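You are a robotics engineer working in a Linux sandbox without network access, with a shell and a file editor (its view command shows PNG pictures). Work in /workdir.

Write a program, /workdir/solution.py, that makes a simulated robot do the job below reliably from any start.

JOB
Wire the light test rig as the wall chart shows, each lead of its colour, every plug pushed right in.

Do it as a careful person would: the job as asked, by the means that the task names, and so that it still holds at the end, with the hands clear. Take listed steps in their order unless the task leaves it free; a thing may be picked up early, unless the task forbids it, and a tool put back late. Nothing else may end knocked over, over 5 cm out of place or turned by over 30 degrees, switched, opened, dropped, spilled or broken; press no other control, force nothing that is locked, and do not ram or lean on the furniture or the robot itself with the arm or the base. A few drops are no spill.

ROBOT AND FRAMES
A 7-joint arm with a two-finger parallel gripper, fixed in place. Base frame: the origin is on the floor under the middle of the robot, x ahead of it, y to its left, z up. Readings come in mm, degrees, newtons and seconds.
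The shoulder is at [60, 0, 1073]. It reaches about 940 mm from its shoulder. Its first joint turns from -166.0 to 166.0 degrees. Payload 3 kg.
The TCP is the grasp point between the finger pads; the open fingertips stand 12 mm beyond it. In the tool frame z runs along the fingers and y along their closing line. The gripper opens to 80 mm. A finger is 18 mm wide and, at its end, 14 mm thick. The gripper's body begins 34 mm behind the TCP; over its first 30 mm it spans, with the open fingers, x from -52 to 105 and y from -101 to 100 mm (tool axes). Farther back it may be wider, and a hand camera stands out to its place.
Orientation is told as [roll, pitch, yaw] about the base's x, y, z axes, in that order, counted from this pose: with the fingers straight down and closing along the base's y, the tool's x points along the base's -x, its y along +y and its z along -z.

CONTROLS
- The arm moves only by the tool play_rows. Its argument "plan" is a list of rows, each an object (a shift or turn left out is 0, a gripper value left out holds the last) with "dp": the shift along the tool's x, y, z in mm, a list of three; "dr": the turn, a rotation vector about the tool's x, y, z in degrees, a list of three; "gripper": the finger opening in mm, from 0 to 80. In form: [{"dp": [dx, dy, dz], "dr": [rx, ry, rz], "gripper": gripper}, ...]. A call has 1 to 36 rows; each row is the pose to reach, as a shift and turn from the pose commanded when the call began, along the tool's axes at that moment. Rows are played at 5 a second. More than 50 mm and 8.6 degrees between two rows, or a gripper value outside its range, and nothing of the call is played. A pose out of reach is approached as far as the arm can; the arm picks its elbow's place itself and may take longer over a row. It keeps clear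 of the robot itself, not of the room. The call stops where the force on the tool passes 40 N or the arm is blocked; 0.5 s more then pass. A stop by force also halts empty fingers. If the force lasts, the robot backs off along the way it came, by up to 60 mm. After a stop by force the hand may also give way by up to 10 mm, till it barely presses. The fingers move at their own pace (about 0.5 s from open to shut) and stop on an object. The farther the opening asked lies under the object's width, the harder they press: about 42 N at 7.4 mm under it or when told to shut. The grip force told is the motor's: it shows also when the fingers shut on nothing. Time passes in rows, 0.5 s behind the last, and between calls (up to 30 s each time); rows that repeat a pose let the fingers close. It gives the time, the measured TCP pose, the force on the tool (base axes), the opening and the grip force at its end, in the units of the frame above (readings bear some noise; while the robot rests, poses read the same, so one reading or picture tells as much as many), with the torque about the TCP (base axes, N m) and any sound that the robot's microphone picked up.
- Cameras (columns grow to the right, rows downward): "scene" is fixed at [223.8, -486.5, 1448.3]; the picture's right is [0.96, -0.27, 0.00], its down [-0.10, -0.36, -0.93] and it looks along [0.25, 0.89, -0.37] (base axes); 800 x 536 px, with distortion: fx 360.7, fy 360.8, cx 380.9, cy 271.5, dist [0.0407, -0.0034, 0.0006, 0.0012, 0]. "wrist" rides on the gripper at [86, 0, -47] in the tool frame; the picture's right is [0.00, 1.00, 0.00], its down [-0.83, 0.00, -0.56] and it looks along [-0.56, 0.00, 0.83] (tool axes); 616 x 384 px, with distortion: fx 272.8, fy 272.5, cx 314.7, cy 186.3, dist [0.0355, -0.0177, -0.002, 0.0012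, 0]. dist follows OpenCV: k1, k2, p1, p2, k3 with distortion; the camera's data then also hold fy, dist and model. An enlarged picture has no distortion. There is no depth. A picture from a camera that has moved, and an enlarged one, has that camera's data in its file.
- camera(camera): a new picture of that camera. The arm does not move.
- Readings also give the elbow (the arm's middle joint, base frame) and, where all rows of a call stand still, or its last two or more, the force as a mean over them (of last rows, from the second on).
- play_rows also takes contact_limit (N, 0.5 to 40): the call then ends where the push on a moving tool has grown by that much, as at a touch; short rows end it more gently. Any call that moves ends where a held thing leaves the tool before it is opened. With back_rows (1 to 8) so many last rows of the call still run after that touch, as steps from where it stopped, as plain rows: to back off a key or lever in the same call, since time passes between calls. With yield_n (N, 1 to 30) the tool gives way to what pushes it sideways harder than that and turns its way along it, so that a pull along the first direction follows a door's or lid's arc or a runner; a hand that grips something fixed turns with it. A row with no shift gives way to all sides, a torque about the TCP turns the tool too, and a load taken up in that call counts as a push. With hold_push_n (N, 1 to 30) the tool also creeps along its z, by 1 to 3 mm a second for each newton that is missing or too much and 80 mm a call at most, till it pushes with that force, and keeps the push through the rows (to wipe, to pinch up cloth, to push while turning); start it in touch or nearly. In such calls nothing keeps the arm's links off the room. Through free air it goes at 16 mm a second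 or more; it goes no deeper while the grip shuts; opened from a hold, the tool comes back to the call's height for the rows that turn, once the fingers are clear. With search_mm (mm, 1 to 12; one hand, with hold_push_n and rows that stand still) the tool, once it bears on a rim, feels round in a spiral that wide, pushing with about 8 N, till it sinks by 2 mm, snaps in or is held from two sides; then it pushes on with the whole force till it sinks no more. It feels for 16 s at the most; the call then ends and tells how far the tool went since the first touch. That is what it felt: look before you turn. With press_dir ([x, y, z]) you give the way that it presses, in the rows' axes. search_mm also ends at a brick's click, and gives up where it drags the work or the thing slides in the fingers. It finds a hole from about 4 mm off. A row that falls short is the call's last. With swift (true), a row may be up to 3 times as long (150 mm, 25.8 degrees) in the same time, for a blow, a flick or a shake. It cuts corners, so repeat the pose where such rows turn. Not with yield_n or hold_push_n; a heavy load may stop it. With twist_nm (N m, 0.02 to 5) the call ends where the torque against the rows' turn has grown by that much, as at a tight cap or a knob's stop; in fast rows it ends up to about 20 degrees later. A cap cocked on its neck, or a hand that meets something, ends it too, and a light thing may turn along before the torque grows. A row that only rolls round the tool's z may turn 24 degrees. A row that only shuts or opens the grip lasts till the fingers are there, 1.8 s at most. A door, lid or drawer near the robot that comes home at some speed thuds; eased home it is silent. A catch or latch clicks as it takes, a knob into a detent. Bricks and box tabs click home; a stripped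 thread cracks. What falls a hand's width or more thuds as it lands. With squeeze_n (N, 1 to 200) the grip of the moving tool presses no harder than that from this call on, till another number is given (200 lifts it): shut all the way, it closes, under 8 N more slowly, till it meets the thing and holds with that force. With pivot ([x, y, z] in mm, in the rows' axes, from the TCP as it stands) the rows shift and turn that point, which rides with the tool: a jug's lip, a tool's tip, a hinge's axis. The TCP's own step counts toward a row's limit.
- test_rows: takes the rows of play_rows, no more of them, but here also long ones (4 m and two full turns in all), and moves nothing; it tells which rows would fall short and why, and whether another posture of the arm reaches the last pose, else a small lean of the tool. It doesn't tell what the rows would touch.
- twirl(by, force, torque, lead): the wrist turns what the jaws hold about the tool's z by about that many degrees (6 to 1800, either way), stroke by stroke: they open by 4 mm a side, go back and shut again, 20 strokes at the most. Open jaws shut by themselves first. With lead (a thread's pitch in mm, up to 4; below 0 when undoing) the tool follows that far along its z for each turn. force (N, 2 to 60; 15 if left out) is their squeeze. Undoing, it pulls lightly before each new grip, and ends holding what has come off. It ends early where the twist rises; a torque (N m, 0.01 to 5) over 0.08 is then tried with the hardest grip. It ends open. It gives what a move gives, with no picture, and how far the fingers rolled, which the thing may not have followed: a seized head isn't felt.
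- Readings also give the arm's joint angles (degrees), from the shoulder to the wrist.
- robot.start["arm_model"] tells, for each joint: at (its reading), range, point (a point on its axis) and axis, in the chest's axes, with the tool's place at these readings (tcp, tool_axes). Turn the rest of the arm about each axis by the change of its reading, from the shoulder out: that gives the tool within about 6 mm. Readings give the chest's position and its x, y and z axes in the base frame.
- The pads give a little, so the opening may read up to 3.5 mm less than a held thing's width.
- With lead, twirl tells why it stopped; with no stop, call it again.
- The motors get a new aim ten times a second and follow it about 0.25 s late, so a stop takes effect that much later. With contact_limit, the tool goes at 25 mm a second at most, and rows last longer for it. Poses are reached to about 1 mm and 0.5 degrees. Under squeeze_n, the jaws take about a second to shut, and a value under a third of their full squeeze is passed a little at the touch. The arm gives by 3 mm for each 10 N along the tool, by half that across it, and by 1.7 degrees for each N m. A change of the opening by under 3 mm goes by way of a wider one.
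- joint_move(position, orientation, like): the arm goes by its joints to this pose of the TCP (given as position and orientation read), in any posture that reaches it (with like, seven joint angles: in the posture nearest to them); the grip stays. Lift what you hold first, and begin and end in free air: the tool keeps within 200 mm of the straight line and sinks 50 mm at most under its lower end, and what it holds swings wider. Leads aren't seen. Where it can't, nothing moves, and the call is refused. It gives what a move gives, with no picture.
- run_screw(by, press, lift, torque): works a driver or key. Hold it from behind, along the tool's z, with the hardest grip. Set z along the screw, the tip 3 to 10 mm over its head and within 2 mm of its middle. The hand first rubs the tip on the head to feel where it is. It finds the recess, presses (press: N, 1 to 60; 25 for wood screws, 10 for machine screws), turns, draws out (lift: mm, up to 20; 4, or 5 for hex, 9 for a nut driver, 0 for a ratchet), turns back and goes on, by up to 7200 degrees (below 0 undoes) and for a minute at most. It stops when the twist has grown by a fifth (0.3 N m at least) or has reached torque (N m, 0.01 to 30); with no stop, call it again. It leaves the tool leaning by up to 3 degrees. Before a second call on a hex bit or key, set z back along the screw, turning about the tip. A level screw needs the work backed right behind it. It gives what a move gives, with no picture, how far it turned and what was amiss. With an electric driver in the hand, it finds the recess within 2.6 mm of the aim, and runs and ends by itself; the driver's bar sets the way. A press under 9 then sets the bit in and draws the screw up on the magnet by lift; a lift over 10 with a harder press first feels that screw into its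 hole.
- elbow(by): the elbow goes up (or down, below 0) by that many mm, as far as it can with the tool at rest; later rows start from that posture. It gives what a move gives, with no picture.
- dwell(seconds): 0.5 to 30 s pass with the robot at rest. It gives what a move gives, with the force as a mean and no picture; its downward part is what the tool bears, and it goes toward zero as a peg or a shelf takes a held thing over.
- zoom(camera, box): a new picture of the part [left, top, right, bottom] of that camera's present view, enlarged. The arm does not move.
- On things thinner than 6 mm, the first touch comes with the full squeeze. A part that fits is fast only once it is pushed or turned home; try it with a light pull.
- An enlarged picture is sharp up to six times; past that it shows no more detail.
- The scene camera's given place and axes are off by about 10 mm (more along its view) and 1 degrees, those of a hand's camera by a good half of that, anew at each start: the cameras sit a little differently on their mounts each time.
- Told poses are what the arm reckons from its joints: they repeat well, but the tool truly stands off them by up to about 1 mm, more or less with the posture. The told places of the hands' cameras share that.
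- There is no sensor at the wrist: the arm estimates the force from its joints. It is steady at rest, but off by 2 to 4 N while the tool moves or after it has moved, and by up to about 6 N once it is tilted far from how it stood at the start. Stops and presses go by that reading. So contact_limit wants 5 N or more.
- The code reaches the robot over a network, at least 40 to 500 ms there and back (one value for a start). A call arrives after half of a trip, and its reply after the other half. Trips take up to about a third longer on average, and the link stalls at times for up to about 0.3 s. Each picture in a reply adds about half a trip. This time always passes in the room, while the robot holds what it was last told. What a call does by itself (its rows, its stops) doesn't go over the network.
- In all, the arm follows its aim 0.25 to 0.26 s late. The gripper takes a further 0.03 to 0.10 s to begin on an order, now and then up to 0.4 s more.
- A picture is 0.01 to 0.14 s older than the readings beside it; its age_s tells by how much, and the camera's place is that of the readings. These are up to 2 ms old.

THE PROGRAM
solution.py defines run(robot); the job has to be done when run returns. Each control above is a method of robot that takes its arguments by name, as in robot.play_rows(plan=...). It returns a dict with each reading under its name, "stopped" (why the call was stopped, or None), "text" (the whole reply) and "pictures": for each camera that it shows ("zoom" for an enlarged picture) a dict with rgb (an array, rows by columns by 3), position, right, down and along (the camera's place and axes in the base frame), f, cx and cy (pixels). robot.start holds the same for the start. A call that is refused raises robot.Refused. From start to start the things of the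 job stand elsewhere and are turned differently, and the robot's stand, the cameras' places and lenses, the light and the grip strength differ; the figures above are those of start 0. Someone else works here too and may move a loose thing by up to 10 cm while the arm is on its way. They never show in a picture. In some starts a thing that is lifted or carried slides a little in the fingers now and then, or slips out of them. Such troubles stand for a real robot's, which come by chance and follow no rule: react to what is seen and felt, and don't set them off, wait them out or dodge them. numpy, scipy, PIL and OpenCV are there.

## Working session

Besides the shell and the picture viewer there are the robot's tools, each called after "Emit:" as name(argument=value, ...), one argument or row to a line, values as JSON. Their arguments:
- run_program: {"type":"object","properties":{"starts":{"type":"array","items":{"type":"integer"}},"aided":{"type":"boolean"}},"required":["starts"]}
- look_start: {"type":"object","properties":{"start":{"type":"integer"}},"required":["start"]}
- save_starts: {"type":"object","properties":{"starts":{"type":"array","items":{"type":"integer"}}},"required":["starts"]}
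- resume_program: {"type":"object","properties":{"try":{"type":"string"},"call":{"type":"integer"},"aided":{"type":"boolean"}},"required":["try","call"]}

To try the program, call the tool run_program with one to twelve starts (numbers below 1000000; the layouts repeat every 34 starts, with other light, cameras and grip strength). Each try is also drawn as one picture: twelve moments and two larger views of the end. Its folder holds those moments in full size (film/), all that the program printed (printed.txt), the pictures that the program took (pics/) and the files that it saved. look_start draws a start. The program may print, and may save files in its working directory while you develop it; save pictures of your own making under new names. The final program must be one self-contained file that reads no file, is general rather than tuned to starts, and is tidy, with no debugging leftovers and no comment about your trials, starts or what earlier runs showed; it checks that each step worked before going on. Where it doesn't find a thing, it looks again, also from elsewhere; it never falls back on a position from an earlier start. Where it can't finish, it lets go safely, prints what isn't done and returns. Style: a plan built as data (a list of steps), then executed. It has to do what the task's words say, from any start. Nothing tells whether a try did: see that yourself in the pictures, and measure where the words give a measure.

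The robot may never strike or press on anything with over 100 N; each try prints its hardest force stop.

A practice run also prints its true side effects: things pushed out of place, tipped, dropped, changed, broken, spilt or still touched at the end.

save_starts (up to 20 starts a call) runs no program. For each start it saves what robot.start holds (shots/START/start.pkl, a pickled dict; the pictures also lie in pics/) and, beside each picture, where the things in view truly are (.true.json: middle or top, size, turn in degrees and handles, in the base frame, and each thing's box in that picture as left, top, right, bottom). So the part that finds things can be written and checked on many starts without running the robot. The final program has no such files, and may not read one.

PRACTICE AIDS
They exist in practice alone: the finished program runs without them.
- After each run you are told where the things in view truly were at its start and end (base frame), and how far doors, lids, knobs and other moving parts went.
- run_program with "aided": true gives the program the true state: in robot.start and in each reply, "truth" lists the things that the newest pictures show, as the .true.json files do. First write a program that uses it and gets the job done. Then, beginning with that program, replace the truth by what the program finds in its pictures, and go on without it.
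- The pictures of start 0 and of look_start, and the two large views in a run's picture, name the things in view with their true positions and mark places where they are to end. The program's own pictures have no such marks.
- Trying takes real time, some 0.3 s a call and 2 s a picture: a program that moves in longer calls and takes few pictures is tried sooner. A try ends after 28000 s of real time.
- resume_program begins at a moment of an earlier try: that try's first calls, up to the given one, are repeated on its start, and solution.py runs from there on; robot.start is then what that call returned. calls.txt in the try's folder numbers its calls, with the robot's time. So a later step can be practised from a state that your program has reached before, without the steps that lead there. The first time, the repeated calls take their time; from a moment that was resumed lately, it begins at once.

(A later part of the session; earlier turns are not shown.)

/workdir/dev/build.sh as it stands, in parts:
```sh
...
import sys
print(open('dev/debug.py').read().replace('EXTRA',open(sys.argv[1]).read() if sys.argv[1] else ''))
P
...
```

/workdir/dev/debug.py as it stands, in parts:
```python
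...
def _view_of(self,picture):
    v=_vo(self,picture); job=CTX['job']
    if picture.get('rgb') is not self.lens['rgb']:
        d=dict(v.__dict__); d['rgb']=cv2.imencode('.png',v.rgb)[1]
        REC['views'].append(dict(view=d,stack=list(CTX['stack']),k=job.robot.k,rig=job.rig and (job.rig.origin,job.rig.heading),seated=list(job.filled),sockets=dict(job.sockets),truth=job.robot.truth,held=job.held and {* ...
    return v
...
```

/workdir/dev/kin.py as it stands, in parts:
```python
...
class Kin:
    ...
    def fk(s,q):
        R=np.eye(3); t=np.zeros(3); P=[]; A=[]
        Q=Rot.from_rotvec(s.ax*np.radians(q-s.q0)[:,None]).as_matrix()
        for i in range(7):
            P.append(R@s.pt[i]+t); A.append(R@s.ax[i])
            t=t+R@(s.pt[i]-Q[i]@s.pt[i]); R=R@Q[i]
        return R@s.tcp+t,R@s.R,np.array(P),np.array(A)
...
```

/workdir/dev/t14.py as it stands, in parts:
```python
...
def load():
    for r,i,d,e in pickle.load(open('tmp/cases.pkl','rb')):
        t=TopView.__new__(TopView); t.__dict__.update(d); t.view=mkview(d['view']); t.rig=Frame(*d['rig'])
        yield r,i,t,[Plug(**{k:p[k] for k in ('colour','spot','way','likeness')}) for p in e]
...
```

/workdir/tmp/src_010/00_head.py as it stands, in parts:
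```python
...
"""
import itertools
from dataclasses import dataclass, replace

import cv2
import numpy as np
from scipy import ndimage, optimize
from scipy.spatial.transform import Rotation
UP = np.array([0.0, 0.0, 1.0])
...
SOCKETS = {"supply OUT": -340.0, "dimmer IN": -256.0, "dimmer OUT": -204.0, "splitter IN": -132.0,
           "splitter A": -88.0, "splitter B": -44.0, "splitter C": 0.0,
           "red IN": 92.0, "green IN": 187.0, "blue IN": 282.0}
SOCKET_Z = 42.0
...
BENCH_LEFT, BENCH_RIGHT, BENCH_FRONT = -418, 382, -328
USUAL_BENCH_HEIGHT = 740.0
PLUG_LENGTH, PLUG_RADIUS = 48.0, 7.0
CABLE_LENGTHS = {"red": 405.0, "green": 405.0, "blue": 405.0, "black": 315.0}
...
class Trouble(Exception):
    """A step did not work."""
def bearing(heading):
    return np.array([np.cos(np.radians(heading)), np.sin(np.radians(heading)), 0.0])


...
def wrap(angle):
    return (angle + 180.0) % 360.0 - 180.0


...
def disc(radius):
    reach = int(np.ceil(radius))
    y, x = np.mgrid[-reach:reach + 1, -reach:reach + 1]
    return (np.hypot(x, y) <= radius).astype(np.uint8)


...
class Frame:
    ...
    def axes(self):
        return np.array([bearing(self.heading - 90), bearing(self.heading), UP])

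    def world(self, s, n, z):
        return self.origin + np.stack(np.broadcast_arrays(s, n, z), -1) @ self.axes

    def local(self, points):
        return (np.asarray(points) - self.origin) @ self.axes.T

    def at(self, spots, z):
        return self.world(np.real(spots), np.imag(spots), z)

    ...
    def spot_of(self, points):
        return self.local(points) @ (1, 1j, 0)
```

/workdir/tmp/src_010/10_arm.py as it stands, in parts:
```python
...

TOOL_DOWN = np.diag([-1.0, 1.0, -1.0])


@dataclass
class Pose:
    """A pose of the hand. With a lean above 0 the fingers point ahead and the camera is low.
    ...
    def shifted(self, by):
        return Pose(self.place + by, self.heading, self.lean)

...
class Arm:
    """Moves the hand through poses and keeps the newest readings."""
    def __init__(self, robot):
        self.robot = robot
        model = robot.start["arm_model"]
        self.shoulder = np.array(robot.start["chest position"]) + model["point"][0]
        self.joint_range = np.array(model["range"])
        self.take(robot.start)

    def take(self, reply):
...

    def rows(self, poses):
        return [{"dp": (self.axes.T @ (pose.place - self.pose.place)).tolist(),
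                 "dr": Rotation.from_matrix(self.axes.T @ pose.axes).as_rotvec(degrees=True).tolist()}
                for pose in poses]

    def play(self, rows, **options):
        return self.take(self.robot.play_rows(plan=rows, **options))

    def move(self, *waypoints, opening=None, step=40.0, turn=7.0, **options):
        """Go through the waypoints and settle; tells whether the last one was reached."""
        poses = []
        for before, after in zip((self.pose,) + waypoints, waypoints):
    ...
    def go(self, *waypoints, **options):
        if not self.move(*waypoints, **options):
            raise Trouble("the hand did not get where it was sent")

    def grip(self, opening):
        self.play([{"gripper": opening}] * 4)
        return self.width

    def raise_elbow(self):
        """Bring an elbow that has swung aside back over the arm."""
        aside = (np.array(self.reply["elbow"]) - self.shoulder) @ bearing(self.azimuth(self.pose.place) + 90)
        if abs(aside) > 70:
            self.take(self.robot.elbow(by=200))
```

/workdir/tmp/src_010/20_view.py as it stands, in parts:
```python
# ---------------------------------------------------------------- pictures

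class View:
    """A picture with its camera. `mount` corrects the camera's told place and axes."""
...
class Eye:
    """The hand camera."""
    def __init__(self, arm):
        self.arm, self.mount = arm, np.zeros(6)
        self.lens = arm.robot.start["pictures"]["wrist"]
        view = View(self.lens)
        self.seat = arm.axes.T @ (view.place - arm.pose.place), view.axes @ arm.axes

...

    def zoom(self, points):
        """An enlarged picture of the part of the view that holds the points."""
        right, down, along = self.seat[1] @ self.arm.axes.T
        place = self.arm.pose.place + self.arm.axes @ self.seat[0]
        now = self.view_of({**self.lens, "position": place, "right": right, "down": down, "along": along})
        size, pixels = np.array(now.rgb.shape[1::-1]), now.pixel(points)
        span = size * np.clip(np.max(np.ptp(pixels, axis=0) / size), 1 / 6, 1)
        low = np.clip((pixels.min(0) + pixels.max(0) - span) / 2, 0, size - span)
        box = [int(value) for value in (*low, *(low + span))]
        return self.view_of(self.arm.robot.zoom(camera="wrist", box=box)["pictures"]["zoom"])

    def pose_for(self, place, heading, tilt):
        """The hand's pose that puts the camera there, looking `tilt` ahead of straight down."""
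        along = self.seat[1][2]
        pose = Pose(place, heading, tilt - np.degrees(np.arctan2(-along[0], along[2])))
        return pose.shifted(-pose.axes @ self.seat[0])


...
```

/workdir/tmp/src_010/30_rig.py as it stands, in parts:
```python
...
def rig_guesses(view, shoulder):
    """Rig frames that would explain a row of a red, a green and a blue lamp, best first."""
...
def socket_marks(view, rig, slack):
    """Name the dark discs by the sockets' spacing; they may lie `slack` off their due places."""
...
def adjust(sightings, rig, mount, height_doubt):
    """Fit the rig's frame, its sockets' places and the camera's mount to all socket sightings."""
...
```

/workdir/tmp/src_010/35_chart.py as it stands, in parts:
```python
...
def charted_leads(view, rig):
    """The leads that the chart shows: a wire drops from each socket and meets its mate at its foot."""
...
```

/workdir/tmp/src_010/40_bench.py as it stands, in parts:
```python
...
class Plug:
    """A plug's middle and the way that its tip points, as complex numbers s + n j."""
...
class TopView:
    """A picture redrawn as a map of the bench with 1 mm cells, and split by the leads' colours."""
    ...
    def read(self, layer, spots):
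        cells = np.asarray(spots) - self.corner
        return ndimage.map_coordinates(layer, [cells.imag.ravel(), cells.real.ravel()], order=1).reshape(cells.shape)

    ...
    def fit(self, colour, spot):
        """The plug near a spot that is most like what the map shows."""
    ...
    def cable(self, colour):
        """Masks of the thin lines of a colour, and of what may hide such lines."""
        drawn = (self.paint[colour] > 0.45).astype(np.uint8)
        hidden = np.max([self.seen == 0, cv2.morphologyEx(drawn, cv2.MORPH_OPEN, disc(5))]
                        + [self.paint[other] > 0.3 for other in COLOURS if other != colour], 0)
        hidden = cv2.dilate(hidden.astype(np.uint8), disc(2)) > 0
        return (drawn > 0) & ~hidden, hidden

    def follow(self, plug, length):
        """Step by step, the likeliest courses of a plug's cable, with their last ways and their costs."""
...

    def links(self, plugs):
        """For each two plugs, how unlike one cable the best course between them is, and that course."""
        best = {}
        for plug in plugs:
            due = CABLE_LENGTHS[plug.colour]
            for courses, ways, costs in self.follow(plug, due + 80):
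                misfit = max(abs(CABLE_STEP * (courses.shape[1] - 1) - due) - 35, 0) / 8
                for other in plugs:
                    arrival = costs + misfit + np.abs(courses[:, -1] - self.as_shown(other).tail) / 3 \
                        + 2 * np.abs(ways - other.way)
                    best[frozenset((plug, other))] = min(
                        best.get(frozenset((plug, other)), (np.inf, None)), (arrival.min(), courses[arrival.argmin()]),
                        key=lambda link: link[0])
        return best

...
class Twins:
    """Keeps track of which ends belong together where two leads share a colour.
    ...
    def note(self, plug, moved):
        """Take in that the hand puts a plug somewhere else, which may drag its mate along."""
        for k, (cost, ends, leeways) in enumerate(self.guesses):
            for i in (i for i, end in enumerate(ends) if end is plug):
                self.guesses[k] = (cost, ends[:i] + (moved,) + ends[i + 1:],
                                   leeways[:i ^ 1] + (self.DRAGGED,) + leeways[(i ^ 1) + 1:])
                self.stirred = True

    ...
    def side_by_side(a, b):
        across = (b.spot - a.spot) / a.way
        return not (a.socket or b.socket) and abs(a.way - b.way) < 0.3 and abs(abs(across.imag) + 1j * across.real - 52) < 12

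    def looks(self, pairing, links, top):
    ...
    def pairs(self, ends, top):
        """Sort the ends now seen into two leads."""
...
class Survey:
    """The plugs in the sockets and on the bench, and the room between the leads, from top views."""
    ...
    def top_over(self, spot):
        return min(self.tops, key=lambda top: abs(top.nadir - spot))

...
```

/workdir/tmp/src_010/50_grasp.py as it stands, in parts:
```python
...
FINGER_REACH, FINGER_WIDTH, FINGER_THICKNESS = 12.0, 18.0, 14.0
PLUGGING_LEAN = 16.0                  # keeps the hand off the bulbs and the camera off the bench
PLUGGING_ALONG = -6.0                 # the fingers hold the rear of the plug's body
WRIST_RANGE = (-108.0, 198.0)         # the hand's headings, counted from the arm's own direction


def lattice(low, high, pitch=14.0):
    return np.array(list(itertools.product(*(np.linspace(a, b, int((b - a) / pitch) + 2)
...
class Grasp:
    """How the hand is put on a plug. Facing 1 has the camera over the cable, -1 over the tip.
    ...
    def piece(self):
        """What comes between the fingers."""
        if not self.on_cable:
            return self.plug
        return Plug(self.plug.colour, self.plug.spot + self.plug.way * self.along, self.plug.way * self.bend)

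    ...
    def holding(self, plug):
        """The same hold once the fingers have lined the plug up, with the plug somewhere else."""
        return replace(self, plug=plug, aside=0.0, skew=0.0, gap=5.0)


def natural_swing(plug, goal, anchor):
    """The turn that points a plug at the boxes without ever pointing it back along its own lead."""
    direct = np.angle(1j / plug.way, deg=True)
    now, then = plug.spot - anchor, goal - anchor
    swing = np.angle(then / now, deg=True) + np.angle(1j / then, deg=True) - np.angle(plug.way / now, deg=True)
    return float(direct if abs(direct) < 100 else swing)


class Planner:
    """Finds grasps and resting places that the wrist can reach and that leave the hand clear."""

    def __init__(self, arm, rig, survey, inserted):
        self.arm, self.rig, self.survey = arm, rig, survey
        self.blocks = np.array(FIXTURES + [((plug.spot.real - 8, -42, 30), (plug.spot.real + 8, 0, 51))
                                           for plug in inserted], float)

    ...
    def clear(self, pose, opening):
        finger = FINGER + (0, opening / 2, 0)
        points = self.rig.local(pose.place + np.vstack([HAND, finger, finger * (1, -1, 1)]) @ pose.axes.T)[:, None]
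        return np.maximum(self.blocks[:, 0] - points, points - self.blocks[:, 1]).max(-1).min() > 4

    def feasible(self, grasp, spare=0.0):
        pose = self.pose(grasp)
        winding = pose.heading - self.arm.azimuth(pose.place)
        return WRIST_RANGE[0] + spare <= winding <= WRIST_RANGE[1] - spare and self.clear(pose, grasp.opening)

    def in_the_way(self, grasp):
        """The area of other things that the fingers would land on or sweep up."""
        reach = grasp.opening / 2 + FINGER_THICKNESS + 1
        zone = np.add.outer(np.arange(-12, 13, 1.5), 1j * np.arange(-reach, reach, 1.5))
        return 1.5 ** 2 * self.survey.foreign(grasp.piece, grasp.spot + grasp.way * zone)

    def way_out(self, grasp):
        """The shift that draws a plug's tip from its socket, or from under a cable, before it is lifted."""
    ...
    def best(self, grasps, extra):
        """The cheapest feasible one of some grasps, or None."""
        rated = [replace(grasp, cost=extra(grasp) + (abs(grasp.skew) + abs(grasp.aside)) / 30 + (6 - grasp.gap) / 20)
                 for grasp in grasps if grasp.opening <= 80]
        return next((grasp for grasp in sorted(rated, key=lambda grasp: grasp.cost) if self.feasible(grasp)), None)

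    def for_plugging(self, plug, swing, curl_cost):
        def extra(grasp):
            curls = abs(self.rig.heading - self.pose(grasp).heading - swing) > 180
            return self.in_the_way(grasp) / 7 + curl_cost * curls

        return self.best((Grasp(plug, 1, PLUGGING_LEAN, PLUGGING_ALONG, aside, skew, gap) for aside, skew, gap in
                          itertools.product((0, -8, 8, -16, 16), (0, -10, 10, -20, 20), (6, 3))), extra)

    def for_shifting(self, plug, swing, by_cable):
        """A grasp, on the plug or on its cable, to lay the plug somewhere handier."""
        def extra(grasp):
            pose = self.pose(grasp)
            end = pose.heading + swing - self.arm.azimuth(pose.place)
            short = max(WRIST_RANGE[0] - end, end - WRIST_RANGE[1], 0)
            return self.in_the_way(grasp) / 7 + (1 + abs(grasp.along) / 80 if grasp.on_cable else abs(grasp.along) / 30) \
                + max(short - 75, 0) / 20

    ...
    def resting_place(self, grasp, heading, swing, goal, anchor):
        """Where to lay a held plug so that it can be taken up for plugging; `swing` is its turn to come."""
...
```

Emit:
resume_program(
  try="010_start15",
  call=166,
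)

```text
start 15: the program ran to its end; ended at 400 s after 2 calls; force stops 0; side effects: none; picture: runs/011_start15/film.png
truly, at the start (base frame, mm): black test lead middle [77.0, 709.0, 743.0]; black barrel plug middle [13.0, 633.0, 747.0], turned 155.0 degrees; black barrel plug middle [60.0, 611.0, 747.0], turned 155.0 degrees; black test lead middle [231.0, 582.0, 743.0]; black barrel plug middle [132.0, 568.0, 747.0], turned 113.0 degrees; black barrel plug middle [153.0, 521.0, 747.0], turned 113.0 degrees; green test lead middle [356.0, 456.0, 743.0]; green barrel plug middle [297.0, 351.0, 747.0], turned 163.0 degrees; green barrel plug middle [346.0, 336.0, 747.0], turned 163.0 degrees; blue test lead middle [505.0, 230.0, 743.0]; blue barrel plug middle [386.0, 228.0, 747.0], turned 100.0 degrees; blue barrel plug middle [395.0, 177.0, 747.0], turned 100.0 degrees; red test lead middle [279.0, 626.0, 774.0]; red barrel plug middle [236.0, 527.0, 747.0], turned 160.0 degrees; red barrel plug middle [284.0, 509.0, 747.0], turned 160.0 degrees
truly, at the end (base frame, mm): black test lead middle [107.0, 704.0, 761.0]; black test lead middle [197.0, 612.0, 761.0]; green test lead middle [356.0, 456.0, 743.0]; green barrel plug middle [297.0, 351.0, 747.0], turned 163.0 degrees; green barrel plug middle [346.0, 336.0, 747.0], turned 163.0 degrees; blue test lead middle [505.0, 230.0, 743.0]; blue barrel plug middle [386.0, 228.0, 747.0], turned 100.0 degrees; blue barrel plug middle [395.0, 177.0, 747.0], turned 100.0 degrees; red test lead middle [336.0, 457.0, 764.0]; red barrel plug middle [379.0, 562.0, 783.0], turned -42.0 degrees; red barrel plug middle [444.0, 497.0, 782.0], turned -45.0 degrees; blue t-shirt middle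 [615.0, 96.0, 788.0], its own corners (two of the hem, then the upper outer ends) [[542.0, 157.0, 748.0], [636.0, 102.0, 746.0], [467.0, 61.0, 756.0], [608.0, 187.0, 745.0]], the middle of its top edge [670.0, -5.0, 748.0], 12% lying open; grey laundry basket middle [605.0, 74.0, 785.0], turned -135.0 degrees
truly, parts that move: door lever turns from 0 (shut) to 40 (open) degrees: -0 at the start, -0 to -0 on the way, -0 at the end
start 395.8 [277.8 294.3 908.2] [  -0.2    8.2 -108. ] [ 110.  -31.  -68.  163.  -51.   32. -165.] None
[  53.    0.    0.  163.    0.   32. -199.]
jm 398.5 [277.9 294.  908.4] [-1.000e-01  8.000e+00 -1.078e+02] [  63.  -16.  -11.  167.   -0.   21. -200.] None
clock: 398.5
position: [277.9, 294.0, 908.4]
orientation: [-0.1, 8.0, -107.8]
ft_force: [-3.1, -0.4, 0.2]
wrist_torque: [0.08, -0.35, 0.0]
gripper_width: 69.8
grip_force: 0.1
joint angles: [62.7, -15.7, -10.9, 166.8, -0.2, 21.1, -200.1]
elbow: [69.9, -13.7, 1399.0]
chest position: [0.2, -0.1, 1073.1]
chest axes: [[1.0, 0.0, 0.0], [0.0, 1.0, 0.0], [0.0, 0.0, 1.0]]
[  53.    0.    0.  167.    0.   21. -199.]
jm 399.5 [277.9 294.1 908.4] [-1.000e-01  8.000e+00 -1.078e+02] [  63.  -16.  -11.  167.   -0.   21. -200.] None
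clock: 399.5
position: [277.9, 294.1, 908.4]
orientation: [-0.1, 8.0, -107.8]
ft_force: [-2.6, 0.1, 0.3]
wrist_torque: [0.02, -0.31, 0.0]
gripper_width: 69.8
grip_force: 0.0
joint angles: [62.7, -15.7, -11.0, 166.8, -0.2, 21.1, -200.0]
elbow: [71.0, -14.2, 1398.9]
chest position: [0.2, -0.1, 1073.1]
chest axes: [[1.0, 0.0, 0.0], [0.0, 1.0, 0.0], [0.0, 0.0, 1.0]]
```

```bash
cd /workdir && python - <<'E'
import re
def sub(f,a,b):
    s=open(f).read(); assert s.count(a)==1,(f,a,s.count(a)); open(f,'w').write(s.replace(a,b))
f='src/10_arm.py'
sub(f,'''        model = robot.start["arm_model"]
        self.shoulder = np.array(robot.start["chest position"]) + model["point"][0]
        self.joint_range = np.array(model["range"])
''','''        self.shoulder = np.array(robot.start["chest position"]) + robot.start["arm_model"]["point"][0]
''')
sub(f,'''    def rows(self, poses):''','''    def stretch(self, pose):
        """How far the wrist would stand from the shoulder."""
        joint = pose.place - WRIST_BACK * pose.axes[:, 2]
        return np.linalg.norm(joint - WRIST_IN * bearing(self.azimuth(joint)) - self.shoulder)

    def rows(self, poses):''')
sub(f,'''TOOL_DOWN = np.diag([-1.0, 1.0, -1.0])
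''','''TOOL_DOWN = np.diag([-1.0, 1.0, -1.0])
WRIST_BACK, WRIST_IN = 207.0, 88.0    # the wrist's middle lies behind the TCP, and in toward the shoulder
''')
sub(f,'''        return self.take(self.robot.play_rows(plan=rows, **options))
''','''        try:
            return self.take(self.robot.play_rows(plan=rows, **options))
        except self.robot.Refused as refusal:
            raise Trouble(f"a move was refused: {refusal}") from refusal
''')
s=open(f).read(); s=s[:s.index('    def raise_elbow')]+'''    def straighten(self):
        """Bring an elbow that has swung aside back over the arm. The hand must be in free air."""
        if abs(self.joints[2]) > 30:
            azimuth = self.azimuth(self.pose.place)
            like = [azimuth, 0, 0, self.joints[3], 0, self.joints[5], azimuth - self.pose.heading]
            with suppress(self.robot.Refused):
                self.take(self.robot.joint_move(position=self.reply["position"], orientation=self.reply["orientation"],
                                                like=[float(angle) for angle in like]))


'''; open(f,'w').write(s)
sub('src/00_head.py','import itertools\nfrom dataclasses import dataclass, replace\n','import itertools\nfrom contextlib import suppress\nfrom dataclasses import dataclass, replace\nfrom functools import partial\nfrom typing import Callable\n')

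f='src/50_grasp.py'
sub(f,'''WRIST_RANGE = (-108.0, 198.0)         # the hand's headings, counted from the arm's own direction
''','''WRIST_RANGE = (-108.0, 198.0)         # the hand's headings, counted from the arm's own direction
LEAST_STRETCH = 225.0                 # the elbow folds no farther
HOVER = 130.0
''')
sub(f,'''    def __init__(self, arm, rig, survey, inserted):
        self.arm, self.rig, self.survey = arm, rig, survey
''','''    def __init__(self, arm, rig, survey, inserted, misses):
        self.arm, self.rig, self.survey, self.misses = arm, rig, survey, misses
''')
sub(f,'''        return WRIST_RANGE[0] + spare <= winding <= WRIST_RANGE[1] - spare and self.clear(pose, grasp.opening)
''','''        return WRIST_RANGE[0] + spare <= winding <= WRIST_RANGE[1] - spare \\
            and self.arm.stretch(pose.shifted(HOVER * UP)) > LEAST_STRETCH and self.clear(pose, grasp.opening)
''')
sub(f,'''        """The cheapest feasible one of some grasps, or None."""
        rated = [replace(grasp, cost=extra(grasp) + (abs(grasp.skew) + abs(grasp.aside)) / 30 + (6 - grasp.gap) / 20)
                 for grasp in grasps if grasp.opening <= 80]
''','''        """The cheapest feasible one of some grasps, or None. Spots where grasps have failed cost more."""
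        def cost(grasp):
            return extra(grasp) + (abs(grasp.skew) + abs(grasp.aside)) / 30 + (6 - grasp.gap) / 20 \\
                + sum(abs(grasp.spot - miss) < 10 for miss in self.misses)

        rated = [replace(grasp, cost=cost(grasp)) for grasp in grasps if grasp.opening <= 80]
''')
sub(f,'''            return self.in_the_way(grasp) / 7 + (1 + abs(grasp.along) / 80 if grasp.on_cable else abs(grasp.along) / 30) \\
                + max(short - 75, 0) / 20

        *_, (courses, _, _) = self.survey.top_over(plug.spot).follow(plug, 130)
        course = (courses[0] - plug.spot) / plug.way
        grasps = [Grasp(plug, facing, 0.0, course[i], 0, skew, 4.0, np.exp(1j * np.angle(course[i - 1] - course[i + 1])))
                  for facing, i, skew in itertools.product((1, -1), range(3, len(course) - 3, 2), (0, -25, 25, -50, 50))
                  if abs(course[i]) > 36]
''','''            awkward = 1 + abs(grasp.along) / 80 if grasp.on_cable else abs(grasp.along) / 30
            return self.in_the_way(grasp) / 7 + awkward + max(short - 75, 0) / 20

        course, shown = self.survey.top_over(plug.spot).course(plug, 130)
        course = (course - plug.spot) / plug.way
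        pieces = [(course[i], np.exp(1j * np.angle(course[i - 1] - course[i + 1])))
                  for i in range(3, len(course) - 3, 2) if shown[i] and abs(course[i]) > 36]
        grasps = [Grasp(plug, facing, 0.0, along, 0, skew, 4.0, bend)
                  for facing, (along, bend), skew in itertools.product((1, -1), pieces, (0, -25, 25, -50, 50))]
''')
f='src/40_bench.py'
sub(f,'''    def links(self, plugs):''','''    def course(self, plug, length):
        """The likeliest course of a plug's cable, and where along it the cable shows."""
        *_, (courses, _, _) = self.follow(plug, length)
        near = cv2.dilate(self.cable(plug.colour)[0].astype(np.float32), disc(1.5))
        return courses[0], self.read(near, courses[0]) > 0.5

    def links(self, plugs):''')
f='src/20_view.py'
s=open(f).read(); a=s.index('    def zoom('); b=s.index('    def pose_for'); ZOOM=s[a:b]; s=s[:a]+s[b:]; open(f,'w').write(s)
sub(f,'''        self.lens = arm.robot.start["pictures"]["wrist"]
        view = View(self.lens)
''','''        view = View(arm.robot.start["pictures"]["wrist"])
''')
sub('dev/debug.py',"if picture.get('rgb') is not self.lens['rgb']:","if True:")
E
cat > src/60_job.py <<'E'
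# ---------------------------------------------------------------- the job

SEATED_OUT = 12.5                     # how far a seated plug's middle stands before the boxes
PLUG_WIDTHS, CABLE_WIDTHS = (11.0, 14.2), (0.8, 6.0)
CARRY_Z, CLEAR_Z = 115.0, 165.0
SHIFT_COST, STUCK_COST = 1.5, 40.0
MOVES_PER_LEAD, ROUNDS = 8, 3

# Places of the hand camera in the rig frame, with its turn from the rig's heading and its tilt.
SOCKET_LOOKS = [(120, -170, 215, 0, 44), (-130, -170, 215, 0, 44), (-290, -170, 215, -40, 42),
                (-100, -150, 225, -40, 25), (170, -150, 225, 40, 25), (-60, -150, 215, 40, 42)]
CHART_LOOKS = [(-40, -190, 330, 0, 66), (0, -210, 290, 0, 74), (-90, -220, 340, 0, 64)]
BENCH_LOOKS = [(-260, -178, 365, 0, 12), (-20, -178, 365, 0, 12), (220, -178, 365, 0, 12)]
# How far the camera stands behind a plug, its height and its tilt; the later ones suit plugs near the robot.
CLOSE_LOOKS = [(18, 225, 26), (55, 222, 35), (90, 210, 44)]


class Crowded(Trouble):
    """Something lies under or between the fingers."""


@dataclass
class Move:
    """One plug's way toward its goal. Its cable ends at the anchor; its lead's sockets lie `span` apart."""
    plug: Plug
    goal: Plug
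    anchor: complex
    span: float = 0.0
    swing: float = 0.0
    cost: float = 0.0
    grasp: Grasp = None
    plugs_in: bool = False


@dataclass
class Effort:
    """What a lead has taken since one of its plugs last went in."""
    shifts: int = 0
    misses: tuple = ()
    trouble: Trouble = None


class Wiring:
    """What is known of the rig and its leads, and the ways to look at them and to handle them."""

    def __init__(self, robot):
        self.robot, self.arm = robot, Arm(robot)
        self.eye = Eye(self.arm)
        self.rig = self.survey = self.held = None
        self.sockets, self.sightings, self.leads, self.twins = dict(SOCKETS), [], [], Twins()
        self.ends, self.filled, self.fresh, self.effort = {}, set(), False, Effort()

    # ---- looking

    def look_at_pose(self, pose):
        self.arm.go(pose, opening=80)
        self.arm.straighten()
        return self.eye.look()

    def look_from(self, s, n, z, turn, tilt):
        return self.look_at_pose(self.eye.pose_for(self.rig.world(s, n, z), self.rig.heading + turn, tilt))

    def room_views(self):
        yield from (View(picture) for picture in self.robot.start["pictures"].values())
        for azimuth in (70, 25, -20, -65):
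            place = self.arm.shoulder + 380 * bearing(azimuth) + 80 * UP
            yield self.look_at_pose(self.eye.pose_for(place, azimuth, 45))
            yield View(self.robot.camera(camera="scene")["pictures"]["scene"])

    def find_rig(self):
        for view in self.room_views():
            for self.rig in rig_guesses(view, self.arm.shoulder)[:1]:
                closer = rig_guesses(self.look_from(SOCKETS["green IN"], -230, 340, 0, 40), self.arm.shoulder)
                if closer:
                    self.rig = replace(closer[0], heading=wrap(closer[0].heading))
                    return
        raise Trouble("the rig is not to be seen")

    def fit_rig(self, height, doubt):
        level = replace(self.rig, origin=np.r_[self.rig.origin[:2], height])
        self.rig, self.sockets, self.eye.mount, misfit = adjust(self.sightings, level, self.eye.mount, doubt)
        return misfit

    def find_sockets(self):
        for look in SOCKET_LOOKS * 2:
            view = self.look_from(*look)
            marks = socket_marks(view, self.rig, 25 if self.sightings else 60)
            if len(marks) >= 4:
                self.sightings.append((view, marks))
                if self.fit_rig(USUAL_BENCH_HEIGHT, 5) > 1:
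                    self.sightings.clear()
                if len(self.sightings) >= len(SOCKET_LOOKS):
                    return
        if len(self.sightings) < 3:
            raise Trouble("the sockets are not to be made out")

    def read_chart(self):
        for look in CHART_LOOKS:
            self.leads = sorted(charted_leads(self.look_from(*look), self.rig),
                                key=lambda lead: SOCKETS[lead.sockets[1]])
            if self.leads:
                return
        raise Trouble("the chart is not to be read")

    def look_over_bench(self, aside=0.0):
        near = self.rig.spot_of(self.arm.pose.place).real
        looks = BENCH_LOOKS if near < BENCH_LOOKS[1][0] else BENCH_LOOKS[::-1]
        seats = [self.seated(lead.colour, socket) for lead in self.leads for socket in lead.sockets
                 if socket in self.filled]
        self.survey = Survey([TopView(self.look_from(s + aside, *rest), self.rig) for s, *rest in looks], seats)
        for colour in {lead.colour for lead in self.leads}:
            self.sort_ends([lead for lead in self.leads if lead.colour == colour])
        self.fresh = True

    def sort_ends(self, leads):
        """Share the plugs of one colour out among the chart's leads of that colour."""
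        ends = [plug for plug in self.survey.inserted + self.survey.loose
                if plug.colour == leads[0].colour][:2 * len(leads)]
        groups = [ends] * len(leads)
        if len(leads) == 2 and ends:
            groups = self.twins.pairs(ends, self.survey.top_over(np.mean([end.spot for end in ends])))
            groups.sort(key=lambda group: sum(end.spot.real / len(group) for end in group))
        shares = [dict(zip(leads, order)) for order in itertools.permutations(groups)]
        self.ends.update(min(shares, key=lambda share: sum(end.socket not in (None, *lead.sockets)
                                                           for lead in leads for end in share[lead])))

    def feel_bench(self):
        """Touch a free spot of the bench: its height settles those of the plugs and the sockets."""
        self.look_over_bench()
        spots = np.add.outer(np.arange(-250, 200, 10.0), 1j * np.arange(BENCH_FRONT + 35, -100, 10.0)).ravel()
        spot = spots[np.argmax(np.minimum(self.survey.read(self.survey.room, spots), 70) - np.abs(spots + 150j) / 20)]
        touch = Pose(self.rig.at(spot, FINGER_REACH), self.rig.heading)
        self.arm.go(touch.shifted(100 * UP), touch.shifted(10 * UP), opening=20)
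        reached = self.arm.move(touch.shifted(-8 * UP), step=1.2, contact_limit=6)
        height = self.arm.pose.place[2] - FINGER_REACH
        self.arm.go(touch.shifted(100 * UP))
        if reached or abs(height - self.rig.origin[2]) > 6:
            raise Trouble("the bench was not felt where it was seen")
        self.fit_rig(height, 0.1)
        self.look_over_bench()

    # ---- choosing

    def seated(self, colour, socket):
        """A plug as it stands when pushed right into a socket."""
        return Plug(colour, complex(self.sockets[socket], -SEATED_OUT), 1j, socket=socket)

    def is_home(self, lead, plug):
        return plug.socket in lead.sockets and plug.spot.imag > -SEATED_OUT - 4

    def is_wired(self, lead):
        return sum(self.is_home(lead, plug) for plug in self.ends[lead]) == 2

    def handiest_order(self):
        """The order in which the wired leads are least likely to lie on plugs that are still to be taken."""
        def threat(lead, later):
            left, right = (self.seated(lead.colour, socket).tail for socket in lead.sockets)
            span = abs(right - left)
            depth = 0.42 * np.sqrt(CABLE_LENGTHS[lead.colour] ** 2 - span ** 2)
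            spots = np.array([plug.spot for plug in self.ends[later]], complex) - (left + right) / 2
            bight = np.hypot(spots.real / (span / 2 + 15), spots.imag / depth)
            return np.clip(1 - np.abs(spots) * (1 - 1 / bight) / 70, 0, 1).sum()

        return min(itertools.permutations(self.leads),
                   key=lambda order: sum(threat(*pair) for pair in itertools.combinations(order, 2)))

    def planner(self, survey=None):
        return Planner(self.arm, self.rig, survey or self.survey, self.survey.inserted, self.effort.misses)

    def rate(self, planner, move, effort):
        """Settle a move's grasp. The more often the lead has been shifted, the tighter a grasp may be."""
        swing = natural_swing(move.plug, move.goal.spot - 40j, move.anchor)
        shift_cost, crowded = SHIFT_COST * (1 + effort.shifts), isinstance(effort.trouble, Crowded)
        direct = None if crowded else planner.for_plugging(move.plug, swing, 1 + move.span / 100)
        options = [(direct.cost, direct, True) if direct else (STUCK_COST, None, False)]
        if not direct or direct.cost > shift_cost:
            shift = planner.for_shifting(move.plug, swing, crowded)
            options += [(shift_cost + shift.cost, shift, False)] if shift else []
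        cost, grasp, plugs_in = min(options, key=lambda option: option[0])
        return replace(move, cost=cost, swing=swing, grasp=grasp, plugs_in=plugs_in)

    def choose_move(self, lead):
        """The next move: a plug that sits amiss comes out first, then the lead's plugs go toward their sockets."""
        for other in self.leads:
            for plug in self.ends[other]:
                if plug.socket and not self.is_home(other, plug):
                    plug.spot = complex(self.sockets[plug.socket], min(plug.spot.imag, -SEATED_OUT))
                    return Move(plug, plug, plug.tail, grasp=Grasp(plug, 1, PLUGGING_LEAN, PLUGGING_ALONG, gap=4.0))
        planner, ends, options = self.planner(), self.ends[lead], []
        goals = [self.seated(lead.colour, socket) for socket in lead.sockets]
        span = abs(goals[1].spot - goals[0].spot)
        for plug, (goal, other) in itertools.product(ends, itertools.permutations(goals)):
            mate = next((end for end in ends if end is not plug), other)
            if plug.socket or mate.socket == goal.socket:
                continue
            move, later = self.rate(planner, Move(plug, goal, mate.tail, span), self.effort), 0.6
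            stretch = abs(mate.tail - goal.tail)
            if not mate.socket and stretch < CABLE_LENGTHS[lead.colour] - 50:
                later = min(self.rate(planner, Move(mate, other, goal.tail, span), Effort()).cost, 5)
            options.append((move.cost + 0.8 * later + stretch / 2000, move))
        if not options:
            raise Trouble("a plug is not to be seen")
        return min(options, key=lambda option: option[0])[1]

    def look_closer(self, move):
        """Look at the plug from near by, with the wrist already wound, and settle the move."""
        plug, grasp, heading = move.plug, move.grasp, self.planner().pose(move.grasp).heading
        rear = grasp.piece.spot + grasp.way * min(((plug.spot - grasp.piece.spot) / grasp.way).real, 0)
        poses = [self.eye.pose_for(self.rig.at(rear - back * grasp.way, z), heading, tilt)
                 for back, z, tilt in CLOSE_LOOKS]
        top = TopView(self.look_at_pose(max(poses, key=lambda pose: min(self.arm.stretch(pose), 310))), self.rig)
        seen = top.fit(plug.colour, plug.spot)
        if seen.likeness < 0.7 or abs(seen.spot - plug.spot) > 12 or abs(seen.way - plug.way) > 0.4:
            raise Trouble("the plug no longer lies where it was seen")
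        plug.spot, plug.way = seen.spot, seen.way
        planner = self.planner(Survey([top], []))
        return planner, self.rate(planner, move, self.effort)

    # ---- handling

    def rise(self):
        """Take the hand up from whatever it is near."""
        _, n, z = self.rig.local(self.arm.pose.place)
        if z < CLEAR_Z - 5:
            back = -self.rig.axes[1] * np.clip(n + 50, 0, 30)
            self.arm.go(self.arm.pose.shifted(back + 45 * UP), self.arm.pose.shifted(back + (CLEAR_Z - z) * UP))

    def pick(self, planner, grasp):
        """Grip a plug or its cable and raise it a little. Fingers that meet a cable stay just above it."""
        pose = planner.pose(grasp)
        self.arm.go(pose.shifted(HOVER * UP), pose.shifted(24 * UP), opening=grasp.opening, step=30)
        self.arm.move(pose, step=3, contact_limit=7)
        short = self.arm.pose.place[2] - pose.place[2]
        if short > 1.5:
            if short > 4 or grasp.on_cable:
                raise Crowded("a finger came down on something")
            grasp, pose = replace(grasp, lift=grasp.lift + short + 0.5), pose.shifted((short + 0.5) * UP)
            self.arm.go(pose)
        width, (least, most) = self.arm.grip(0), CABLE_WIDTHS if grasp.on_cable else PLUG_WIDTHS
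        if not least < width < most:
            self.arm.grip(grasp.opening)
            if width < 1:
                raise Trouble("the fingers closed on nothing")
            raise Crowded("the fingers closed on something else")
        self.held, out = grasp, planner.way_out(grasp)
        start = pose if grasp.plug.socket else pose.shifted(2 * UP)
        self.arm.go(start, start.shifted(out), start.shifted(out + 30 * UP), step=5 if grasp.plug.socket else 12)

    def carry(self, goal, move):
        """Turn the held plug over the open bench, with slack in its cable, and bring it over a pose."""
        def within_reach(spot):
            reach = max(CABLE_LENGTHS[move.plug.colour] - 100, abs(there - move.anchor))
            return move.anchor + (spot - move.anchor) * min(1, reach / abs(spot - move.anchor))

        start = self.arm.pose
        here, there = (self.rig.spot_of(pose.place) for pose in (start, goal))
        middle = within_reach(complex((here + there).real / 2, min((here + there).imag / 2, -170)))
        self.arm.go(replace(start, place=self.rig.at(within_reach(here), CARRY_Z)),
                    Pose(self.rig.at(middle, CARRY_Z), start.heading + 0.7 * (goal.heading - start.heading), goal.lean),
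                    replace(goal, place=self.rig.at(there, CARRY_Z)), step=25)
        if not self.held.on_cable and self.arm.width < PLUG_WIDTHS[0]:
            raise Trouble("the plug slipped in the fingers")

    def lay_down(self, move):
        planner, grasp = self.planner(), self.held
        swing = move.swing - (self.arm.pose.heading - planner.pose(grasp).heading) - grasp.skew
        laid = planner.resting_place(grasp, self.arm.pose.heading, swing, move.goal.spot, move.anchor) or grasp
        pose = planner.pose(laid)
        self.twins.note(move.plug, laid.plug)
        self.carry(pose, move)
        self.arm.go(pose.shifted(20 * UP), step=25)
        self.arm.move(pose.shifted(0.5 * UP), step=3, contact_limit=7)
        self.let_go()

    def let_go(self):
        self.arm.grip(2 * PLUG_RADIUS + 10)
        self.held = None
        self.rise()

    def insert(self, move):
        inward, home = self.rig.axes[1], self.planner().pose(self.held.holding(move.goal))
        self.carry(home.shifted(-65 * inward), move)
        self.arm.go(home.shifted(-35 * inward + 20 * UP), home.shifted(-22 * inward), step=15)
        self.arm.move(home.shifted(4 * inward), step=2.5, contact_limit=6)
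        heard = self.arm.reply.get("heard", "")
        reply = self.arm.play([{}] * 10, hold_push_n=20, search_mm=5, press_dir=(self.arm.axes.T @ inward).tolist())
        if "snap" not in heard + reply.get("heard", ""):
            self.arm.go(home.shifted(-45 * inward), step=10)
            raise Trouble("the plug did not snap in")
        self.filled.add(move.goal.socket)
        self.twins.note(move.plug, move.goal)
        self.let_go()

    def recover(self, move):
        """Free the hand after a trouble; what it still holds is laid on the bench."""
        if self.held and self.arm.width > 2:
            with suppress(Trouble):
                self.lay_down(move)
        with suppress(Trouble):
            if self.held:
                self.twins.note(move.plug, None)
                self.let_go()
            self.rise()

    def wire(self, lead):
        """Move the lead's plugs until both are seen in their sockets."""
        self.effort = Effort()
        for count in range(MOVES_PER_LEAD + 1):
            move = None
            try:
                if not self.fresh:
                    self.look_over_bench(aside=(35, 0, -35)[count % 3] if self.effort.trouble else 0)
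                if self.is_wired(lead):
                    return
                if count == MOVES_PER_LEAD:
                    break
                self.fresh = False
                planner, move = self.planner(), self.choose_move(lead)
                if move.grasp and not move.plug.socket:
                    planner, move = self.look_closer(move)
                if not move.grasp:
                    raise Trouble("the hand has no room at the plug")
                self.pick(planner, move.grasp)
                (self.insert if move.plugs_in else self.lay_down)(move)
                self.effort = Effort(0 if move.plugs_in else self.effort.shifts + 1)
            except Trouble as trouble:
                print(f"{lead}: {trouble}; looking again")
                missed = (move.grasp.spot,) if move and move.grasp else ()
                self.effort = Effort(self.effort.shifts, self.effort.misses + missed, trouble)
                self.recover(move)
        raise Trouble("its plugs are not both in their sockets")


# ---------------------------------------------------------------- the plan

@dataclass
class Step:
    """An entry of the plan. Its action raises Trouble unless it sees or feels that it has worked."""
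    aim: str
    action: Callable
    tries: int = 1
    vital: bool = False


def preparation_plan(job):
    return [Step("find the rig", job.find_rig, 2, vital=True),
            Step("locate the sockets", job.find_sockets, 2, vital=True),
            Step("read the chart", job.read_chart, 2, vital=True),
            Step("feel the bench's height", job.feel_bench, 3, vital=True)]


def wiring_plan(job):
    """The later rounds check each lead again, and mend what was left undone or has been disturbed."""
    return [Step(f"plug in the {lead}", partial(job.wire, lead)) for lead in job.handiest_order() * ROUNDS]


def execute(plan, job):
    """Carry the steps out in turn; tells whether all the vital ones worked."""
    for step in plan:
        for _ in range(step.tries):
            try:
                step.action()
                break
            except Trouble as trouble:
                print(f"Could not {step.aim}: {trouble}")
                if job.rig:
                    job.recover(None)
        else:
            if step.vital:
                return False
    return True


def run(robot):
    job = Wiring(robot)
    if not execute(preparation_plan(job), job):
        print("Not done: no lead is wired.")
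        return
    execute(wiring_plan(job), job)
    undone = [str(lead) for lead in job.leads if not job.is_wired(lead)]
    print(f"Not done: the {', the '.join(undone)}." if undone else "The rig is wired as the chart shows.")
E
dev/build.sh dev/extra1.py && awk 'length>120{print FILENAME": "FNR}' src/*.py
python - <<'E'
exec(open('/workdir/dev/lib.py').read())
exec(open('/workdir/dev/kin.py').read())
st=pickle.load(open('shots/15/start.pkl','rb'))
class R: start=st
arm=Arm(R); K=Kin(st); eye=Eye(arm)
for q in ([63,-16,-11,167,0,21,-200],[53,-16,0,174,0,21,-200],[108,68,-33,66,27,42,33],[79,30,-9,133,15,17,-123]):
    p,Rm,P,A=K.fk(np.array(q,float))
    class PP: place=p; axes=Rm
    print(arm.stretch(PP),np.linalg.norm(P[5]-arm.shoulder))
for b,z,t in CLOSE_LOOKS: print(eye.pose_for(np.array([-b,0,z]),0,t))
E
```

```text
1302 solution.py
src/40_bench.py: 192
src/50_grasp.py: 172
253.29678505198538 252.37803367744547
212.58848602151957 212.52936535759602
671.5216704756672 677.8752228172119
432.7530546168229 434.89243075428715
Pose(place=array([ 59.99,  -0.35, 166.94]), heading=0, lean=np.float64(-8.228798048712513))
Pose(place=array([ 31.12,  -0.35, 176.86]), heading=0, lean=np.float64(0.7712019512874875))
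Pose(place=array([  2.12,  -0.35, 178.88]), heading=0, lean=np.float64(9.771201951287487))
```

```bash
cd /workdir && python - <<'E'
def sub(f,a,b):
    s=open(f).read(); assert s.count(a)==1,(f,a,s.count(a)); open(f,'w').write(s.replace(a,b))
f='src/60_job.py'
sub(f,'''    def pick(self, planner, grasp):
        """Grip a plug or its cable and raise it a little. Fingers that meet a cable stay just above it."""
        pose = planner.pose(grasp)
''','''    def pick(self, planner, move):
        """Grip a plug or its cable and raise it a little. Fingers that meet a cable stay just above it."""
        grasp, pose = move.grasp, planner.pose(move.grasp)
''')
sub(f,'self.held, out = grasp, planner.way_out(grasp)','self.held, out = replace(move, grasp=grasp), planner.way_out(grasp)')
sub(f,'def carry(self, goal, move):','def carry(self, goal):')
sub(f,'        start = self.arm.pose\n','        move, start = self.held, self.arm.pose\n')
sub(f,'if not self.held.on_cable and','if not move.grasp.on_cable and')
sub(f,'''    def lay_down(self, move):
        planner, grasp = self.planner(), self.held
''','''    def lay_down(self):
        planner, move, grasp = self.planner(), self.held, self.held.grasp
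''')
sub(f,'self.carry(pose, move)','self.carry(pose)')
sub(f,'''    def insert(self, move):
        inward, home = self.rig.axes[1], self.planner().pose(self.held.holding(move.goal))
        self.carry(home.shifted(-65 * inward), move)
''','''    def insert(self):
        move, inward = self.held, self.rig.axes[1]
        home = self.planner().pose(move.grasp.holding(move.goal))
        self.carry(home.shifted(-65 * inward))
''')
sub(f,'def recover(self, move):','def recover(self):')
sub(f,'                self.lay_down(move)\n','                self.lay_down()\n')
sub(f,'self.twins.note(move.plug, None)','self.twins.note(self.held.plug, None)')
sub(f,'''                self.pick(planner, move.grasp)
                (self.insert if move.plugs_in else self.lay_down)(move)
                self.effort = Effort(0 if move.plugs_in else self.effort.shifts + 1)
''','''                self.pick(planner, move)
                if move.plugs_in:
                    self.insert()
                    self.effort = Effort()
                else:
                    self.lay_down()
                    self.effort = Effort(self.effort.shifts + 1)
''')
sub(f,'self.recover(move)','self.recover()')
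sub(f,'job.recover(None)','job.recover()')
sub('src/40_bench.py','''        across = (b.spot - a.spot) / a.way
        return not (a.socket or b.socket) and abs(a.way - b.way) < 0.3 and abs(abs(across.imag) + 1j * across.real - 52) < 12
''','''        """Whether two plugs lie as the ends of one lead do when it is laid out folded."""
        across = (b.spot - a.spot) / a.way
        apart = abs(across.imag) + 1j * across.real
        return not (a.socket or b.socket) and abs(a.way - b.way) < 0.3 and abs(apart - 52) < 12
''')
sub('src/50_grasp.py','''        costs = np.maximum(40 - self.survey.read(self.survey.room, spots), 0) / 12 \\
            + np.abs(spots - grasp.plug.spot) / 200 + np.abs(spots - goal) / 400 + np.maximum(-200 - spots.imag, 0) / 50 \\
''','''        costs = np.maximum(40 - self.survey.read(self.survey.room, spots), 0) / 12 \\
            + np.abs(spots - grasp.plug.spot) / 200 + np.abs(spots - goal) / 400 \\
            + np.maximum(-200 - spots.imag, 0) / 50 \\
''')
sub('dev/debug.py',"held=job.held and {**job.held.__dict__,'plug':job.held.plug.__dict__}","held=job.held and {**job.held.grasp.__dict__,'plug':job.held.plug.__dict__}")
E
dev/build.sh dev/extra1.py && awk 'length>120{print FILENAME": "FNR}' src/*.py; python -m pyflakes solution.py 2>/dev/null | head
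```

```text
1310 solution.py
```

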